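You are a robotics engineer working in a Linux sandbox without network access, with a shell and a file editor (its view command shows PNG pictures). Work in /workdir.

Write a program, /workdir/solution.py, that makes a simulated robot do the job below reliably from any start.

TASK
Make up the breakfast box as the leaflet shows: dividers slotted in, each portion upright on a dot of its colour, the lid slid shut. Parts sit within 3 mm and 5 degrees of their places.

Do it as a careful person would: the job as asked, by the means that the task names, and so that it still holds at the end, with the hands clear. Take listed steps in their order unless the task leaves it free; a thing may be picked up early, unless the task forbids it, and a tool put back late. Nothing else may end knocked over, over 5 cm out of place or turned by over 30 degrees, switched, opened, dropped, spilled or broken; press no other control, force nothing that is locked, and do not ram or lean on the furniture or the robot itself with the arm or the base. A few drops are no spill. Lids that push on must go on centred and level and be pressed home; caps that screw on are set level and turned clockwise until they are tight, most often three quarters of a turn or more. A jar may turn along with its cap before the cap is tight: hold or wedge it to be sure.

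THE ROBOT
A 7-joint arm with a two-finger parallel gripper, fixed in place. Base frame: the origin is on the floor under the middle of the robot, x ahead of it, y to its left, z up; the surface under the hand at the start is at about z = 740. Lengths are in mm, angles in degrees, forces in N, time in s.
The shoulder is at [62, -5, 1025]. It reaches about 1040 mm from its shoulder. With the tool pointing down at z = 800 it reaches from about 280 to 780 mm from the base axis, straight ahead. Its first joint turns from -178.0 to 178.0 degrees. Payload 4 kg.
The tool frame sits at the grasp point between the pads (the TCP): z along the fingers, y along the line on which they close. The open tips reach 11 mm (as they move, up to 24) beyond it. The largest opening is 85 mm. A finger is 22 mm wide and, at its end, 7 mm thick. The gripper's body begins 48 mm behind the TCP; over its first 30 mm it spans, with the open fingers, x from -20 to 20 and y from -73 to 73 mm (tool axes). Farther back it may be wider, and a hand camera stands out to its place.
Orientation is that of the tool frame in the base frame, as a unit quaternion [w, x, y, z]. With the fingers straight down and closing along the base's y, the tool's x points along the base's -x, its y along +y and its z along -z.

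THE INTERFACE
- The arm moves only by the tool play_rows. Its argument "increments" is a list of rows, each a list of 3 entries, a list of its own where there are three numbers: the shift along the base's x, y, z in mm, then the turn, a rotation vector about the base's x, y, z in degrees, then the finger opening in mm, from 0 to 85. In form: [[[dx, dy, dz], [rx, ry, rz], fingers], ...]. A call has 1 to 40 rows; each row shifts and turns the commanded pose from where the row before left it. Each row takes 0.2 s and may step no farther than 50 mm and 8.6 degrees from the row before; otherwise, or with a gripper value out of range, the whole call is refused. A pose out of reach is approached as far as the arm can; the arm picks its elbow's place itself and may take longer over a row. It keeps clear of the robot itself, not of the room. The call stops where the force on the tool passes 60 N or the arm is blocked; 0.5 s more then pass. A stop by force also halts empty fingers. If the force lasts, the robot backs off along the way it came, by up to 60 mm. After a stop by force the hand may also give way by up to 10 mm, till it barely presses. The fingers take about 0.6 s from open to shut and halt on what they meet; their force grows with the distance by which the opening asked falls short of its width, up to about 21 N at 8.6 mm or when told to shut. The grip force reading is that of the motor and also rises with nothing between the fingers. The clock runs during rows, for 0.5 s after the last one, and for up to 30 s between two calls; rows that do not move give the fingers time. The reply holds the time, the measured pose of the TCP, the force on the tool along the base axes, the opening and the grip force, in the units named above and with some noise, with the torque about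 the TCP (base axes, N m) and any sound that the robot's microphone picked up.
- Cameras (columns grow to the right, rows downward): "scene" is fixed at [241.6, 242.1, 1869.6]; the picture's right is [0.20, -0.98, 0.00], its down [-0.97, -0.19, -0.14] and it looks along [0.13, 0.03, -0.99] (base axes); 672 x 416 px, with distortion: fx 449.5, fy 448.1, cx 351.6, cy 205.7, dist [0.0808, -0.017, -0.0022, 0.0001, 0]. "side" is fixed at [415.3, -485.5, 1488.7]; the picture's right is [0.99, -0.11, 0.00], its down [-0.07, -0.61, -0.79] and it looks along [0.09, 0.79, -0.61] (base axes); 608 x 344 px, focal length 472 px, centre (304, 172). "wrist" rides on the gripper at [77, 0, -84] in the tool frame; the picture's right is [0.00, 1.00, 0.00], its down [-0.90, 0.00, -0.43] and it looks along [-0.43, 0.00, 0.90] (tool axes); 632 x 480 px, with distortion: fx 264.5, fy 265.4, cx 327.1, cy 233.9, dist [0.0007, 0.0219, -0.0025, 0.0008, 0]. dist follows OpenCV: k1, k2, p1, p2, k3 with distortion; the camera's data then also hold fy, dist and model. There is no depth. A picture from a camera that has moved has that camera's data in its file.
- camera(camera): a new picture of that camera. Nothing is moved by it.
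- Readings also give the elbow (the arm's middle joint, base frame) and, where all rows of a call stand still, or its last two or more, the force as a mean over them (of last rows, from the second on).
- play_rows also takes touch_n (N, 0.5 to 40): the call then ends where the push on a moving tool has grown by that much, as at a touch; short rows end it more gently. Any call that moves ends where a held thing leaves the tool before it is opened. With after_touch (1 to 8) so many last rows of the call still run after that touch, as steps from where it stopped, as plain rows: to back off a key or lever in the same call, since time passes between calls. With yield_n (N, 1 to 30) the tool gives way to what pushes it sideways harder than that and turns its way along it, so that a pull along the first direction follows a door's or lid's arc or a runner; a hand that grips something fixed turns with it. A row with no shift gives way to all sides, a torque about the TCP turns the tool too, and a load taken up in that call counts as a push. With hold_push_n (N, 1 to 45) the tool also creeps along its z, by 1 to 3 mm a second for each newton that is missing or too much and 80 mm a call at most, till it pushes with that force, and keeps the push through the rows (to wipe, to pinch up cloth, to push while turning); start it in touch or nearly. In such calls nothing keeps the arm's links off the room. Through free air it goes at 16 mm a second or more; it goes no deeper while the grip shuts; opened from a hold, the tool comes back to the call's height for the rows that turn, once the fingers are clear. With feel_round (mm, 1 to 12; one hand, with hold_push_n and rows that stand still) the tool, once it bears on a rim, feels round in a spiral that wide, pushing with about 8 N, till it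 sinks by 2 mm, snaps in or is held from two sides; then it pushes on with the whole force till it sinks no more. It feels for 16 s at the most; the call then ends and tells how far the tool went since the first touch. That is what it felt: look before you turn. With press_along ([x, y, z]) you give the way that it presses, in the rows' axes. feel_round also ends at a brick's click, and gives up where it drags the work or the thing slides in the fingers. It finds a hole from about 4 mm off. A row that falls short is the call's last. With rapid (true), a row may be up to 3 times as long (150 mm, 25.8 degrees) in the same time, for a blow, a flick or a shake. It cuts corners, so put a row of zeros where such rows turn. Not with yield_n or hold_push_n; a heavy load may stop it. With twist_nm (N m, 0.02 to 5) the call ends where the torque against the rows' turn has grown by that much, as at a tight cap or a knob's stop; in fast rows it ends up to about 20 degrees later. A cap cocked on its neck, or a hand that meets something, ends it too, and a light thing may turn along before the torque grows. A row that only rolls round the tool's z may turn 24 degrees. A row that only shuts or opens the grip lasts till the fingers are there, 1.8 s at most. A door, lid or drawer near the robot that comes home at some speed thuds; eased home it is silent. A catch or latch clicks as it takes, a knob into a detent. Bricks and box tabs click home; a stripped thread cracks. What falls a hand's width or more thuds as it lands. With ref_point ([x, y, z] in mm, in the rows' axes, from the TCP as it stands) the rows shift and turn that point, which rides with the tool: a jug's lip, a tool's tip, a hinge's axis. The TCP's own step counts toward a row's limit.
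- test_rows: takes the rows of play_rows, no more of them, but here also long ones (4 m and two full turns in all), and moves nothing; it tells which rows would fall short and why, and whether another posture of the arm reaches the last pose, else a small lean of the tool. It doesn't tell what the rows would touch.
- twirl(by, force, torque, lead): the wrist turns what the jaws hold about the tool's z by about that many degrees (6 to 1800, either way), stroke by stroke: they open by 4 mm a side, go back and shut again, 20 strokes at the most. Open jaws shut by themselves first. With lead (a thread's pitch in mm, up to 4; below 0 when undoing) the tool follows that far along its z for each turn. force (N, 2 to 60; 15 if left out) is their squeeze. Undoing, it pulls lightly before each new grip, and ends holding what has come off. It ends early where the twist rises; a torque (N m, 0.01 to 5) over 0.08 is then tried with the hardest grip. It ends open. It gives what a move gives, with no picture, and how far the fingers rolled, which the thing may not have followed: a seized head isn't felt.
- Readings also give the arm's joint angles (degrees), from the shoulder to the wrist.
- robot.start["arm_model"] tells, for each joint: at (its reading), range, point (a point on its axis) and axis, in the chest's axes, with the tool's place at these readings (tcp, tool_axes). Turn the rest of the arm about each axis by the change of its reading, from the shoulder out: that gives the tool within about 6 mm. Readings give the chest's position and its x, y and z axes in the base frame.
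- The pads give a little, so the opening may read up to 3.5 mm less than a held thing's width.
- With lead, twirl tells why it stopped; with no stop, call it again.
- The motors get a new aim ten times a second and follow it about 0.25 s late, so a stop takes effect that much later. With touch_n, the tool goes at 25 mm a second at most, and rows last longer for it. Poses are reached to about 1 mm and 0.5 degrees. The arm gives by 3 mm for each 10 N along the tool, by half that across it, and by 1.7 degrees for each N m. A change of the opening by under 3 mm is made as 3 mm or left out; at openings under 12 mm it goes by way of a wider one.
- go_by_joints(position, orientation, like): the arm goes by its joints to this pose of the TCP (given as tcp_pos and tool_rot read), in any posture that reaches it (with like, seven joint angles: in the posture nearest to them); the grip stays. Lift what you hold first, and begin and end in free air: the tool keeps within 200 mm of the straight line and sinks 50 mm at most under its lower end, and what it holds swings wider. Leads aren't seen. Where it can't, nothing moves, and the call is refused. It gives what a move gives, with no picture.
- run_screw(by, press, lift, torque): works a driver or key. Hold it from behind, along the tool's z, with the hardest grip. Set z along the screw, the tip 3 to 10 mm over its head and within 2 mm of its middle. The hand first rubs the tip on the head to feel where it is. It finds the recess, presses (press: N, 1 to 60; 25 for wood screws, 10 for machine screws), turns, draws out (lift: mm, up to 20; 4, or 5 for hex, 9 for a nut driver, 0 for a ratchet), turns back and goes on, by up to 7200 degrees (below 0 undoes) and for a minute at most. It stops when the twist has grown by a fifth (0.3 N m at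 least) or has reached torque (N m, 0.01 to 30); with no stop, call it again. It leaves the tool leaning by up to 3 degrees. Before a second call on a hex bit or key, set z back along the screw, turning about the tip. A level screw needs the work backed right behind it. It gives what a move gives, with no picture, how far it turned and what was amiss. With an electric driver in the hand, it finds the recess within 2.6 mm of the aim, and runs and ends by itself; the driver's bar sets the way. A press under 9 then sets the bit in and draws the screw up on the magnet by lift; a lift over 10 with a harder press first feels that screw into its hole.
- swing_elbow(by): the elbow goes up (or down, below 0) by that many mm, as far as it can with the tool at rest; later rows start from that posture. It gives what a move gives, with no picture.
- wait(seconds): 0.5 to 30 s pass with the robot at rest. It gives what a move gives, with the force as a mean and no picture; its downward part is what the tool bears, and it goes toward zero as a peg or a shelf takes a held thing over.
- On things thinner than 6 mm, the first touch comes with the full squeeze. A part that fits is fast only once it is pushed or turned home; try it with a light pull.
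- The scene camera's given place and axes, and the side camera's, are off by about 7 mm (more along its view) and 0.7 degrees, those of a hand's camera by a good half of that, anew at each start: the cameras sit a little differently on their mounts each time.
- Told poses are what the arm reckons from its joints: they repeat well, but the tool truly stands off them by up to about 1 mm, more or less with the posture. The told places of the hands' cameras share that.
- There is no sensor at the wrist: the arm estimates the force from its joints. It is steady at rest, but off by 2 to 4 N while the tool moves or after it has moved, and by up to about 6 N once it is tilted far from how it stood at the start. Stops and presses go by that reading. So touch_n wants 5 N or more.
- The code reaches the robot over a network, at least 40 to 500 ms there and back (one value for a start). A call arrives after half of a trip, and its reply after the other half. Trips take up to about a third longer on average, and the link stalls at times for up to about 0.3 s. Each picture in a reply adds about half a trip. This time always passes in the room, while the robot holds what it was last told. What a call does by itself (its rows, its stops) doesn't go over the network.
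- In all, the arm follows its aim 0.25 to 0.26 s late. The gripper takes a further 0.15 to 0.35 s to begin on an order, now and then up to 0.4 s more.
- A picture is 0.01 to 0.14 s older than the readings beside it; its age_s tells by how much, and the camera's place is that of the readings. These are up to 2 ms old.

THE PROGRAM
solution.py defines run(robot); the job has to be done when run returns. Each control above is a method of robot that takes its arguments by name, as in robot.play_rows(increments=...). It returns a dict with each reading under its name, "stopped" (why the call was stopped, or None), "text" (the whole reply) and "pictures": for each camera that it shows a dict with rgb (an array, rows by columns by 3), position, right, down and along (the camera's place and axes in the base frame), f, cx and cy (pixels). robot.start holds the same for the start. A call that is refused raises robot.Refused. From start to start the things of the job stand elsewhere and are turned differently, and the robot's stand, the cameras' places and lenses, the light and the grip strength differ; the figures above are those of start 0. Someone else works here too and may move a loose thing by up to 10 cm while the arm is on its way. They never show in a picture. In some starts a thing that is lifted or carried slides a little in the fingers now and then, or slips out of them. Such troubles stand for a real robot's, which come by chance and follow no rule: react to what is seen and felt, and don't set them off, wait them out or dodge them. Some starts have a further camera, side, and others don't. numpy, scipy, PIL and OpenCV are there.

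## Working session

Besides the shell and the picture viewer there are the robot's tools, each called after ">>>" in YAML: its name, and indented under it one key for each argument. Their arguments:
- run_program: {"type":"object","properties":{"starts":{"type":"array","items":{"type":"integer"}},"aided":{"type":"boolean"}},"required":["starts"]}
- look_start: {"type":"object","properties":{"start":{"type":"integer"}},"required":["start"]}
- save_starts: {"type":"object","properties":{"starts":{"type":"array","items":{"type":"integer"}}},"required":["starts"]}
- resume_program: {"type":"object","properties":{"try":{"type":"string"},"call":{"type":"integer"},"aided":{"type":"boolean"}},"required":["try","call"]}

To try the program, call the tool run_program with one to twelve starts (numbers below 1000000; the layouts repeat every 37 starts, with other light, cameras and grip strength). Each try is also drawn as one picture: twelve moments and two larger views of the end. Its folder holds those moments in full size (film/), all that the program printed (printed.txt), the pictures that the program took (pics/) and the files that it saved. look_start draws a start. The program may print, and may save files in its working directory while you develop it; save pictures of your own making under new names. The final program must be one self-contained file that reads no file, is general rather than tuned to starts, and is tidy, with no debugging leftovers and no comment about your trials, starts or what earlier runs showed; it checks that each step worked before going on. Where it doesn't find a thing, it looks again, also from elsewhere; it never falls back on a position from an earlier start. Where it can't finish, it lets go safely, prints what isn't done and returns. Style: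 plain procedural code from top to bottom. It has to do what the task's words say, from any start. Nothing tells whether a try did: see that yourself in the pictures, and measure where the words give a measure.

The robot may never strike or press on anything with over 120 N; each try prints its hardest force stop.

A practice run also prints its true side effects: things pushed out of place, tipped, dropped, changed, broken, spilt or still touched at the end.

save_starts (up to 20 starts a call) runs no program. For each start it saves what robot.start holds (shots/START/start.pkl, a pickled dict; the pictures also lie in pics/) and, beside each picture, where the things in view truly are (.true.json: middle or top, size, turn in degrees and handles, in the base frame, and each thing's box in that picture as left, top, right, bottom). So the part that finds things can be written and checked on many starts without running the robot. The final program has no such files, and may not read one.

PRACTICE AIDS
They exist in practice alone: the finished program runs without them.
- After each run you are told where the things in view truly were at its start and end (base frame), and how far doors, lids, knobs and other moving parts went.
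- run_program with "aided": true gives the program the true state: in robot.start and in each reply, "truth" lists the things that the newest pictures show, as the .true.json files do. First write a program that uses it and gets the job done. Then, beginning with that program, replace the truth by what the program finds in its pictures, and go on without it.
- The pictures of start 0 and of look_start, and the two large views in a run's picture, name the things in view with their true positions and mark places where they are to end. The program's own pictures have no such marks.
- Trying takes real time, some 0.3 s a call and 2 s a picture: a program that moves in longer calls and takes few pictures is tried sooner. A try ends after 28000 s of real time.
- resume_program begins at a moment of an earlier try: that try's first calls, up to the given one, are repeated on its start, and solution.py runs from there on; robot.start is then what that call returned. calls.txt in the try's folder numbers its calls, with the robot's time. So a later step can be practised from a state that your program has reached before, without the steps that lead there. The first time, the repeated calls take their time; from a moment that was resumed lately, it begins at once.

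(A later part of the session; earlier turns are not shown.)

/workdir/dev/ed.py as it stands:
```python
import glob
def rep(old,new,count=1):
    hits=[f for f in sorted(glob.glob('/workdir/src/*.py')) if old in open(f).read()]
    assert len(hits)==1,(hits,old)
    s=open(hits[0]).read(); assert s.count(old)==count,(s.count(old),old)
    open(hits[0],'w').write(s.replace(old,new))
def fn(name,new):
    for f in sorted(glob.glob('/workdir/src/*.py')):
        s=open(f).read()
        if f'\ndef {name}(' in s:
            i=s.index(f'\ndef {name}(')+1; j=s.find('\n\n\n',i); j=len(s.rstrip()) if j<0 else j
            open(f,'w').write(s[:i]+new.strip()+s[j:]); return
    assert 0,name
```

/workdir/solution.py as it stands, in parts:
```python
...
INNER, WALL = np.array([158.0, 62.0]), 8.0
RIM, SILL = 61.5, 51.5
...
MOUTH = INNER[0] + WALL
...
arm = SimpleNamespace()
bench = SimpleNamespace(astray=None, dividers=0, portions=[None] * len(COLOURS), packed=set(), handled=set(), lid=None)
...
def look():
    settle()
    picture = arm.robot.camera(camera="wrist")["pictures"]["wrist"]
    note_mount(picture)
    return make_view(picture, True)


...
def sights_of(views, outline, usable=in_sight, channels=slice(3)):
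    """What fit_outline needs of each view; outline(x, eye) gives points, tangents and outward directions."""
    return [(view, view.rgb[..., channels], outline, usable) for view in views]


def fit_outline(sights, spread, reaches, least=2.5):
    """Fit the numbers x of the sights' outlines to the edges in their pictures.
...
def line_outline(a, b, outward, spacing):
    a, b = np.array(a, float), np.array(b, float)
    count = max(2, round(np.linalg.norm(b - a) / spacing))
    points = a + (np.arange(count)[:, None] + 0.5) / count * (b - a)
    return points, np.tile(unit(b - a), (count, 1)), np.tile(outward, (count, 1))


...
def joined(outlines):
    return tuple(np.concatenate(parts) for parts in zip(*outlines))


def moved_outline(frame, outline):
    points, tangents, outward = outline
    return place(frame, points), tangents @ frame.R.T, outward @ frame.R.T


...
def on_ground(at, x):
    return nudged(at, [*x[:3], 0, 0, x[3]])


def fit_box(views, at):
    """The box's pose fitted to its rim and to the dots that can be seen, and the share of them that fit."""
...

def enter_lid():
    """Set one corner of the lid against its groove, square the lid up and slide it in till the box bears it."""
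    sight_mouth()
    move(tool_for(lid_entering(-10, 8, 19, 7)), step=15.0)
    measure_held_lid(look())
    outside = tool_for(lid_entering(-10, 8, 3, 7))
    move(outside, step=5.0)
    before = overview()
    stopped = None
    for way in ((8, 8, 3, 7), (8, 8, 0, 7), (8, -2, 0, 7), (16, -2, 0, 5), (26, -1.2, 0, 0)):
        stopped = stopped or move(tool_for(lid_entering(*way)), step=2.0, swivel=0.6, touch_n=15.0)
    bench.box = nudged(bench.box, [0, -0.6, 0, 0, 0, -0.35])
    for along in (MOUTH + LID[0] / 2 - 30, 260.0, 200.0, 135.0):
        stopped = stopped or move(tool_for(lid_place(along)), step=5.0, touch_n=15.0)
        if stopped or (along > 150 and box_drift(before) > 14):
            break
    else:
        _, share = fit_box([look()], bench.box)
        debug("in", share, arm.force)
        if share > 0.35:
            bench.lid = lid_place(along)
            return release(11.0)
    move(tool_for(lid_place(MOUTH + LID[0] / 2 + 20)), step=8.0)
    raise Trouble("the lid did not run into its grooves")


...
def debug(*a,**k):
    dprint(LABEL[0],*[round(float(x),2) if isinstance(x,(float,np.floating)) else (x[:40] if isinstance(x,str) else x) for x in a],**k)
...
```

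```bash
cd /workdir && python3 - <<'E'
exec(open('dev/ed.py').read())
rep('''def enter_lid():''','''def rim_over_lid():
    """Whether the hand camera sees both sides of the box's rim lie over the held lid."""
    edges = joined([line_outline((70, side * y, RIM), (MOUTH - 2, side * y, RIM), Y * side * out, 1.0)
                    for side in (1, -1) for y, out in ((INNER[1], -1), (INNER[1] + WALL, 1))])
    sights = sights_of([look()], lambda x, eye: moved_outline(on_ground(bench.box, x), edges), in_sight, 0)
    _, share = fit_outline(sights, [0.01, 1, 0.4, 0.1], (5, 3, 2), 3.0)
    debug("in", share, arm.force)
    return share > 0.35


def enter_lid():''')
rep('''        _, share = fit_box([look()], bench.box)
        debug("in", share, arm.force)
        if share > 0.35:
            bench.lid''','''        if rim_over_lid():
            bench.lid''')
E
cp -r src src_bak11; python3 final.py; sed -n '/^# -* cameras\?/,/^# -* finding what has fallen/p' solution.py | head -520
```

```text
undefined set()
lines 2592 long []
# ----------------------------------------------------------------- cameras

def told_pose(picture):
    axes = np.array([picture["right"], picture["down"], picture["along"]]).T
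    return pose(picture["position"], Rotation.from_matrix(axes).as_matrix())


def note_mount(picture):
    """Average the told place of the hand camera on the tool."""
    arm.mounts.append(chain(inverse(arm.at), chain(arm.base, told_pose(picture))))
    arm.mount = pose(np.mean([m.p for m in arm.mounts], axis=0),
                     Rotation.from_matrix([m.R for m in arm.mounts]).mean().as_matrix())


def make_view(picture, on_hand):
    rgb = np.asarray(picture["rgb"], np.float32)[..., :3]
    view = SimpleNamespace(
        rgb=rgb, maps=None, told=told_pose(picture), on_hand=on_hand, width=arm.width,
        focal=np.array([picture["f"], picture.get("fy", picture["f"])]),
        centre=np.array([picture["cx"], picture["cy"]]),
        dist=np.array(picture.get("dist", np.zeros(5)), float))
    return aimed(view, arm.camera_error)


def aimed(view, camera_error):
    """The view with its camera and tool poses in the present frame."""
    told = chain(arm.base, view.told)
    view.camera = nudged(told, camera_error) if view.on_hand else told
    view.tool = chain(told, inverse(arm.mount)) if view.on_hand else None
    return view


def look():
    settle()
    picture = arm.robot.camera(camera="wrist")["pictures"]["wrist"]
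    note_mount(picture)
    return make_view(picture, True)


def project(view, points):
    q = local(view.camera, points)
    depth = np.maximum(q[..., 2], 1e-3)
    x, y = np.clip(q[..., 0] / depth, -1.7, 1.7), np.clip(q[..., 1] / depth, -1.7, 1.7)
    k1, k2, p1, p2, k3 = view.dist
    r = np.minimum(x * x + y * y, 3.0)
    radial = 1 + r * (k1 + r * (k2 + r * k3))
    return view.centre + view.focal * np.stack(
        [x * radial + 2 * p1 * x * y + p2 * (r + 2 * x * x),
         y * radial + 2 * p2 * x * y + p1 * (r + 2 * y * y)], axis=-1)


def in_sight(view, points):
    """Which points lie in the picture and not behind the gripper."""
    uv = project(view, points)
    seen = np.all((uv > 3) & (uv < np.array(view.rgb.shape[1::-1]) - 4), axis=-1)
    if view.on_hand:
        eye = local(view.tool, view.camera.p)
        q = local(view.tool, points)
        for side in np.linspace(-13.0, 13.0, 5):
            part = (eye[0] - side) / np.maximum(eye[0] - q[..., 0], 1e-3)
            hit = eye + part[..., None] * (q - eye)
            finger = (hit[..., 2] < tip_reach(view.width) + 3) & (np.abs(hit[..., 1]) > view.width / 2 - 2)
            seen &= ~((part < 1) & (finger | (hit[..., 2] < -35)))
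    return seen


def first_hit(solids, eye, points, margin):
    """The part of the way from the eye to each point at which it first meets one of these solids, taken as blocks."""
    part = np.full(np.shape(points)[:-1], np.inf)
    for solid in solids:
        start = local(solid.pose, eye)
        span = local(solid.pose, points) - start + 1e-6
        near, far = (-solid.half - margin - start) / span, (solid.half + margin - start) / span
        enter, leave = np.minimum(near, far).max(axis=-1), np.maximum(near, far).min(axis=-1)
        part = np.where((enter <= leave) & (leave >= 0), np.minimum(part, enter), part)
    return part


def seen_past(solids, margin=1.0):
    """A test like in_sight that also leaves out what these solids hide."""
    return lambda view, points: in_sight(view, points) & (first_hit(solids, view.camera.p, points, margin) > 1)


def sample(image, uv):
    where = [uv[..., 1], uv[..., 0]]
    if image.ndim == 2:
        return map_coordinates(image, where, order=1, mode="nearest")
    return np.stack([sample(image[..., c], uv) for c in range(image.shape[2])], axis=-1)


def grid(low, high, cell, height):
    xs, ys = (np.arange(a, b, cell) for a, b in zip(low, high))
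    return np.stack([*np.meshgrid(xs, ys), np.full((len(ys), len(xs)), float(height))], axis=-1)


def plan_view(view, image, points):
    """The image as seen from above on a grid of points, and which of them are in sight."""
    uv = project(view, points).astype(np.float32)
    return cv2.remap(image, uv, None, cv2.INTER_LINEAR), in_sight(view, points)


def shade(rgb):
    """Colours as lightness, redness and yellowness, on a logarithmic scale."""
    r, g, b = np.moveaxis(np.log(np.asarray(rgb, np.float32) + 6), -1, 0)
    return np.stack([(r + g + b) / 3, r - g, (r + g) / 2 - b], axis=-1)


def unshade(tones):
    light, red, yellow = np.moveaxis(tones, -1, 0)
    logs = [light + red / 2 + yellow / 3, light - red / 2 + yellow / 3, light - 2 * yellow / 3]
    return np.exp(np.stack(logs, axis=-1)) - 6


def colour_maps(view):
    """For each kind of surface, how likely it is at each pixel; bright tones clip as they do in the picture."""
    if view.maps is None:
        spread = np.float32([0.2, 0.04, 0.06])
        tone = shade(cv2.GaussianBlur(view.rgb, (0, 0), 0.8) * arm.gain)
        middle = np.median(tone[:260, :, 0])
        pixels = (tone / spread).reshape(-1, 3)
        likes = {}
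        for name, ends in TONES.items():
            tones = np.vstack([np.linspace(pale, deep, 12) + X * (middle + more)
                               for pale, deep in zip(ends[::2], ends[1::2]) for more in (-0.22, 0.0)])
            tones = shade(np.clip(unshade(tones), 0, 255 * arm.gain)) / spread
            gaps = np.min(np.sum(tones ** 2, axis=1)[:, None] - 2 * tones @ pixels.T, axis=0)
            gaps += np.sum(pixels ** 2, axis=1)
            likes[name] = ((1 + np.maximum(gaps, 0) / 4) ** -3).reshape(tone.shape[:2])
        total = sum(likes.values()) + 0.002
        view.maps = {name: like / total for name, like in likes.items()}
    return view.maps


def maps_of(views, surface):
    return [colour_maps(view)[surface] for view in views]


def mean_plan(views, images, points):
    """The mean of the plan views of these images, one for each view, over the views that see each point."""
    plans = [plan_view(view, image, points) for view, image in zip(views, images)]
    return sum(image * seen for image, seen in plans) / np.maximum(sum(seen for _, seen in plans), 1)


def find_edges(view, image, outline, reach, least):
    """For each point of an outline the strongest edge within reach pixels across it.

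    In a one-channel image only steps down toward the outside count. Returns the
    edges' pixels, the outline's normals and which points have an edge.
    """
    points, tangents, outward = outline
    uv = project(view, points)
    normals = unit(project(view, points + 0.5 * tangents) - uv)[:, ::-1] * [1, -1]
    normals *= np.where(np.sum(normals * (project(view, points + 0.5 * outward) - uv), axis=1) < 0, -1, 1)[:, None]
    steps = np.arange(-reach - 2, reach + 2.01, 0.5)
    slope = gaussian_filter1d(sample(image, uv[:, None] + normals[:, None] * steps[:, None]),
                              1.5, axis=1, order=1, mode="nearest") * 2
    strength = np.linalg.norm(slope, axis=2) if image.ndim == 3 else -slope
    peak = (strength[:, 1:-1] >= strength[:, :-2]) & (strength[:, 1:-1] > strength[:, 2:])
    merit = strength[:, 1:-1] * peak * (np.abs(steps[1:-1]) <= reach) * (1 - 0.5 * (steps[1:-1] / reach) ** 2)
    best, rows = merit.argmax(axis=1) + 1, np.arange(len(uv))
    before, top, after = (strength[rows, best + k] for k in (-1, 0, 1))
    offset = steps[best] + 0.25 * np.clip((after - before) / np.maximum(2 * top - before - after, 1e-9), -1, 1)
    found = (merit.max(axis=1) > 0) & (top > least)
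    return uv + normals * offset[:, None], normals, found


def sights_of(views, outline, usable=in_sight, channels=slice(3)):
    """What fit_outline needs of each view; outline(x, eye) gives points, tangents and outward directions."""
    return [(view, view.rgb[..., channels], outline, usable) for view in views]


def fit_outline(sights, spread, reaches, least=2.5):
    """Fit the numbers x of the sights' outlines to the edges in their pictures.

    spread tells how far each number is likely to lie from 0. Returns x and the share
    of the usable outline that has an edge right on it.
    """
    spread = np.asarray(spread, float)
    x = np.zeros(len(spread))
    for reach in reaches:
        edges, expected = [], 0
        for view, image, outline, usable in sights:
            shape = outline(x, view.camera.p)
            seen = usable(view, shape[0]) & shape[2].any(axis=1)
            uv, normals, found = find_edges(view, image, shape, reach, least)
            edges.append((view, outline, uv, normals, found & seen))
            expected += seen.sum()

        def misses(x):
            return np.concatenate([np.sum((project(view, outline(x, view.camera.p)[0]) - uv) * normals, axis=1)[ok]
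                                   for view, outline, uv, normals, ok in edges])

        def residuals(x):
            gaps, scale = misses(x), max(0.5, reach / 4)
            return np.r_[np.sign(gaps) * scale * np.sqrt(np.log1p((gaps / scale) ** 2)), x / spread]

        x = least_squares(residuals, x, x_scale=spread, max_nfev=12).x
    return x, np.sum(np.abs(misses(x)) < 1.0) / (expected + 8)


def line_outline(a, b, outward, spacing):
    a, b = np.array(a, float), np.array(b, float)
    count = max(2, round(np.linalg.norm(b - a) / spacing))
    points = a + (np.arange(count)[:, None] + 0.5) / count * (b - a)
    return points, np.tile(unit(b - a), (count, 1)), np.tile(outward, (count, 1))


def ring_outline(centre, radius, count):
    angles = np.linspace(0, 2 * np.pi, count, endpoint=False)
    outward = np.stack([np.cos(angles), np.sin(angles), np.zeros(count)], axis=1)
    return centre + radius * outward, np.cross(Z, outward), outward


def block_outline(frame, size, eye, spacing):
    """The edges of a block; only those that bound its shape as seen from the eye point outward."""
    eye, half, axes = local(frame, eye), np.asarray(size) / 2, np.eye(3)
    edges = []
    for (i, j, k), a, b in itertools.product(((0, 1, 2), (1, 2, 0), (2, 0, 1)), (1, -1), (1, -1)):
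        outward = a * axes[j] + b * axes[k]
        bounds = (a * eye[j] > half[j]) != (b * eye[k] > half[k])
        edges.append(line_outline((outward - axes[i]) * half, (outward + axes[i]) * half, outward * bounds,
                                  min(spacing, half[i] / 2)))
    return moved_outline(frame, joined(edges))


def joined(outlines):
    return tuple(np.concatenate(parts) for parts in zip(*outlines))


def moved_outline(frame, outline):
    points, tangents, outward = outline
    return place(frame, points), tangents @ frame.R.T, outward @ frame.R.T


def best_matches(maps, patterns, points, yaws):
    """For each cell of a grid the best score and yaw of a pattern laid over the maps.

    Each map has its pattern, an array of (x, y, weight).
    """
    cell = points[0, 1, 0] - points[0, 0, 0]
    height, width = points.shape[:2]
    best = np.full((height, width), -np.inf, np.float32)
    best_yaw = np.zeros_like(best)
    pad = math.ceil(max(np.hypot(p[:, 0], p[:, 1]).max() for p in patterns) / cell) + 1
    maps = [np.pad(m.astype(np.float32), pad) for m in maps]
    for yaw in yaws:
        score = np.zeros_like(best)
        for image, pattern in zip(maps, patterns):
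            spots = np.round(pattern[:, :2] @ turn(Z * yaw)[:2, :2].T / cell).astype(int) + pad
            for (col, row), weight in zip(spots, pattern[:, 2].astype(np.float32)):
                score += weight * image[row:row + height, col:col + width]
        best_yaw[score > best] = yaw
        best = np.maximum(best, score)
    return best, best_yaw


def peak_pose(scores, yaws, points):
    spot = np.unravel_index(scores.argmax(), scores.shape)
    return pose(points[spot], turn(Z * float(yaws[spot]))), float(scores[spot])


def peaks(scores, points, count, apart, least):
    """The grid indices of the highest scores that lie this far apart."""
    scores = scores.copy()
    for _ in range(count):
        spot = np.unravel_index(scores.argmax(), scores.shape)
        if scores[spot] < least:
            return
        yield spot
        scores[np.linalg.norm(points - points[spot], axis=-1) < apart] = -np.inf


def viewpoint(target, distance, yaw, tilt):
    """The tool pose from which the hand camera sees the target a little above its picture's middle."""
    R = tool_down(yaw, tilt)
    gaze = arm.mount.R @ turn(X * 12.0) @ Z
    return pose(target - R @ (distance * gaze + arm.mount.p), R)


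def look_at(target, distance, yaw=90.0, tilt=15.0):
    """Look at a target from the view nearest to the one asked for that the arm can take."""
    changes = itertools.product(range(-180, 180, 10), range(-20, 55, 5), range(0, 121, 20))
    for more, lean, farther in sorted(changes, key=lambda c: abs(c[0]) + 2 * abs(c[1] - tilt) + c[2] / 2):
        tool = viewpoint(np.asarray(target, float), distance + farther, yaw + more, lean)
        if (tool.p[2] > 100 and reach_margin(tool, 20.0, 127.0) > 2 and clearance(tool, 85.0, []) > 15
                and not shunned(tool)):
            travel(tool)
            return look()
    raise Trouble("there is no place to look from")


# ----------------------------------------------------------------- the box

def divider_size(index):
    return np.array([SHORT if index else LONG, THICK, HIGH])


def plate(at, index):
    return block(at, np.zeros(3), divider_size(index))


def divider_slot(index):
    """Where the long divider (0) and the short ones (1 to 4) belong."""
    if index == 0:
        return chain(bench.box, pose(Z * HIGH / 2, np.eye(3)))
    return chain(bench.box, pose([(index - 2.5) * PITCH, 0, HIGH / 2], turn(Z * 90)))


def dot_place(index):
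    return chain(bench.box, pose(DOTS[index] + Z * PORTIONS[COLOURS[index]][1] / 2, np.eye(3)))


def box_block():
    return block(bench.box, Z * RIM / 2, (*2 * (INNER + WALL), RIM))


def box_walls():
    (length, width), middle = INNER + WALL / 2, RIM / 2
    return [block(bench.box, (0, width, middle), (2 * length + WALL, WALL, RIM)),
            block(bench.box, (0, -width, middle), (2 * length + WALL, WALL, RIM)),
            block(bench.box, (-length, 0, middle), (WALL, 2 * width, RIM)),
            block(bench.box, (length, 0, SILL / 2), (WALL, 2 * width, SILL))]


def box_floor():
    return block(bench.box, Z * MAT / 2, (*2 * (INNER + WALL), -MAT))


def dot_solids(colours):
    return [block(bench.box, dot, (2 * DOT_RADIUS, 2 * DOT_RADIUS, 0.0))
            for dot, colour in zip(DOTS, COLOURS) if colour in colours]


def box_solids():
    """The box's walls and what has been put into it."""
    dividers = [plate(divider_slot(index), index) for index in range(bench.dividers)]
    portions = [can(dot_place(index), *PORTIONS[COLOURS[index]]) for index in bench.packed]
    return box_walls() + dividers + portions


@functools.lru_cache(maxsize=None)
def dots_outline():
    return joined([ring_outline(dot, DOT_RADIUS, 24) for dot in DOTS])


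def rim_outline(eye):
    """The edges of the box's rim; an outer edge counts only where the wall's outer face is out of view."""
    edges = []
    for side, (more, out) in itertools.product((1, -1), ((0.0, -1), (WALL, 1))):
        (x, y), end = INNER + more, SILL if side > 0 else RIM
        along, across = side * out * ((out < 0) | (side * eye[:2] < (x, y)))
        edges.append(line_outline((2 - x, side * y, RIM), (x - 8, side * y, RIM), Y * across, 4.0))
        edges.append(line_outline((side * x, 6 - y, end), (side * x, y - 6, end), X * along, 3.0))
    return joined(edges)


def spot_box(view, low, high, height, yaws):
    """The box's rough pose from its pattern of dots, and about how many dots bear it out."""
    points = grid(low, high, 4.0, height)
    image, seen = plan_view(view, cv2.blur(view.rgb, (2, 2)), points)
    image = np.clip(image, 0, 255).astype(np.uint8)
    contrast = shade(cv2.blur(image, (3, 3))) - shade(cv2.medianBlur(image, 19))
    maps = [np.exp(-0.5 * np.sum(((contrast - DOT_SHADES[c]) / [0.2, 0.11, 0.15]) ** 2, axis=-1)) for c in COLOURS]
    maps = [cv2.dilate(cv2.blur(m * seen, (3, 3)), np.ones((3, 3))) for m in maps]
    patterns = [np.array([[x, y, 1.0]]) for x, y, _ in DOTS]
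    return peak_pose(*best_matches(maps, patterns, points, yaws), points)


def outward_yaw(point):
    return heading(point - shoulder())


def leaflet_on(foot, margin):
    """The room that the leaflet takes up as it leans back from this foot, with a margin at either end."""
    return block(nudged(foot, [0, 0, 0, -LEAFLET_LEAN, 0, 0]), (0, 50, LEAFLET[1] / 2),
                 (LEAFLET[0] + 2 * margin, 100, LEAFLET[1]))


def spot_leaflet(views):
    """Note where the leaflet stands, by the line at which the table's wood gives way to its pale paper."""
    points = grid((-340, 60), (440, 300), 4.0, TABLE)
    tints = [np.abs(shade(view.rgb * arm.gain)[..., 1:]).sum(axis=-1) for view in views]
    pale = mean_plan(views, [np.clip(1.6 - 4 * cv2.blur(tint, (3, 3)), 0, 1) for tint in tints], points)
    half = LEAFLET[0] / 2
    pattern = [(x, y, np.sign(y)) for x in np.linspace(10 - half, half - 10, 15) for y in (-12, -5, 5, 12)]
    pattern += [(side * (half + more), 6, -np.sign(more)) for side in (1, -1) for more in (-21, -13, -5, 5, 13, 21)]
    foot, score = peak_pose(*best_matches([pale], [np.array(pattern)], points, np.arange(-24, 25)), points)
    if score > 22:
        bench.leaflet = leaflet_on(foot, 10.0)


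def find_box():
    """Find the box roughly and set up the bench frame on it; till it is seen, the leaflet may be right behind."""
    pictures, home = arm.robot.start["pictures"], arm.at
    for swing in (0.0, 45.0, -45.0, 90.0, -90.0, 0.0):
        if swing:
            spot = turn(Z * swing) @ home.p
            move(pose(spot, tool_down(heading(spot), 20.0)), step=20.0)
            pictures = {name: arm.robot.camera(camera=name)["pictures"][name] for name in pictures}
        found, score = max((spot_box(make_view(picture, name == "wrist"), (-500, -1000), (1100, 1000),
                                     FLOOR_IN_BASE, range(0, 360, 3)) for name, picture in pictures.items()),
                           key=lambda match: match[1])
        if score > 4.5:
            use_frame(found)
            bench.box, bench.leaflet = ORIGIN, leaflet_on(pose((0, 95, TABLE), np.eye(3)), 100.0)
            return
    raise Trouble("the box was not found")


def fit_camera(views):
    """Measure the box and the hand camera's error together; returns the share of the dots' rims that fit."""
    spread = np.array([10, 10, 0.5, 2, 5, 5, 5, 0.5, 0.5, 0.5])

    def as_seen(x, view):
        error = chain(view.camera, inverse(nudged(view.camera, x[4:])))
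        return chain(error, on_ground(bench.box, x))

    def dots_in(view):
        return sights_of([view], lambda x, eye: moved_outline(as_seen(x, view), dots_outline()),
                         seen_past(box_walls(), 4.0))[0]

    def accept(x):
        bench.box = on_ground(bench.box, x)
        arm.camera_error = arm.camera_error + x[4:]
        for view in views:
            aimed(view, arm.camera_error)

    yaws = heading(bench.box.R[:, 0]) + np.arange(-4, 4.1)
    spots = [(view, *spot_box(view, bench.box.p[:2] - (230, 140), bench.box.p[:2] + (230, 140), 0.0, yaws))
             for view in views]

    def misses(x):
        gaps = [(project(view, place(as_seen(x, view), DOTS)) - project(view, place(spot, DOTS))).ravel() / 8
                for view, spot, score in spots if score > 4]
        return np.concatenate([*gaps, x / spread])

    accept(least_squares(misses, np.zeros(10), x_scale=spread, loss="soft_l1").x)
    for reaches in ((10, 7, 4), (3, 2, 2)):
        x, share = fit_outline([dots_in(view) for view in views], spread, reaches, 3.0)
        accept(x)
    return share


def balance_colours(views):
    """Take out the camera's colour cast: the dark dots never clip, and together they are nearly grey."""
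    rings = [ring_outline(dot, 10.0, 12)[0] for dot, colour in zip(DOTS, COLOURS)
             if colour in ("purple", "brown", "green", "black")]
    dark = np.mean([np.log(np.median(np.vstack([sample(view.rgb, project(view, ring)) for view in views]), axis=0))
                    for ring in rings], axis=0)
    arm.gain = np.float32(np.exp(dark.mean() - dark + [0.02, -0.005, -0.015]))


def calibrate():
    """Look at the dots from all round, and put the bench frame on the box as measured."""
    ahead = outward_yaw(np.zeros(3))
    for _ in range(3):
        views = [look_at(bench.box.p, 330.0, ahead, 20.0)]
        bench.box, _ = spot_box(views[0], (-320, -240), (320, 240), 0.0, np.arange(-30, 30.1, 1.5))
        for along, distance, yaw, tilt in ((-60, 260, 110, 15), (0, 240, 50, 0), (0, 220, 0, 20),
                                           (0, 240, -50, 25), (60, 260, -110, 5)):
            views.append(look_at(place(bench.box, X * along), distance, ahead + yaw, tilt))
        if fit_camera(views) > 0.7:
            use_frame(bench.box)
            bench.box = ORIGIN
            balance_colours([aimed(view, arm.camera_error) for view in views])
            spot_leaflet(views)
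            return
    raise Trouble("the box's dots were not seen well")


def on_ground(at, x):
    return nudged(at, [*x[:3], 0, 0, x[3]])


def fit_box(views, at):
    """The box's pose fitted to its rim and to the dots that can be seen, and the share of them that fit."""
    bench.box = at

    def sights_in(view):
        hiding = held_solids(view.tool) + lid_solids()
        edges = rim_outline(local(at, view.camera.p))
        return (sights_of([view], lambda x, eye: moved_outline(on_ground(at, x), edges), seen_past(hiding), 0)
                + sights_of([view], lambda x, eye: moved_outline(on_ground(at, x), dots_outline()),
                            seen_past(hiding + box_solids(), 3.0)))

    x, share = fit_outline([sight for view in views for sight in sights_in(view)],
                           [2, 2, 0.4 * len(views), 0.7], (12, 7, 3, 2), 3.0)
    return on_ground(at, x), share


def spot_rim(view, near):
    """The box's rough pose from its rim alone, which shows as a light band."""
    points = grid(near.p[:2] - (320, 220), near.p[:2] + (320, 220), 2.0, RIM)
    light, seen = plan_view(view, np.log(view.rgb[..., 0] + 6), points)
    band = np.clip(cv2.blur(light, (3, 3)) - cv2.blur(light, (7, 7)), -0.08, 0.08) * seen
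    x, y = INNER + WALL / 2
    pattern = np.array([(along, side, 1.0) for along in np.linspace(-x, x, 28) for side in (y, -y)]
                       + [(-x, across, 1.5) for across in np.linspace(-y, y, 12)])
    found, _ = peak_pose(*best_matches([band], [pattern], points, heading(near.R[:, 0]) + np.arange(-35, 35.1)), points)
    return shifted(found, Z * (near.p[2] - RIM))


def track_box(view=None):
    """Measure the box, which stands loose, in this view; without one, or if it is not there, look for it."""
    known = bench.box
    if view:
        bench.box, share = fit_box([view], known)
        if share > 0.6:
            return
    for distance, yaw, tilt in ((290.0, 0, 20), (380.0, 40, 25), (380.0, -40, 10)):
        view = look_at(known.p + Z * 30, distance, outward_yaw(known.p) + yaw, tilt)
        for start in (known, spot_rim(view, known)):
            bench.box, share = fit_box([view], start)
            if share > 0.6:
                return
    bench.box = known
    raise Trouble("the box was lost from sight")


# ------------------------------------------------ finding what has fallen
```

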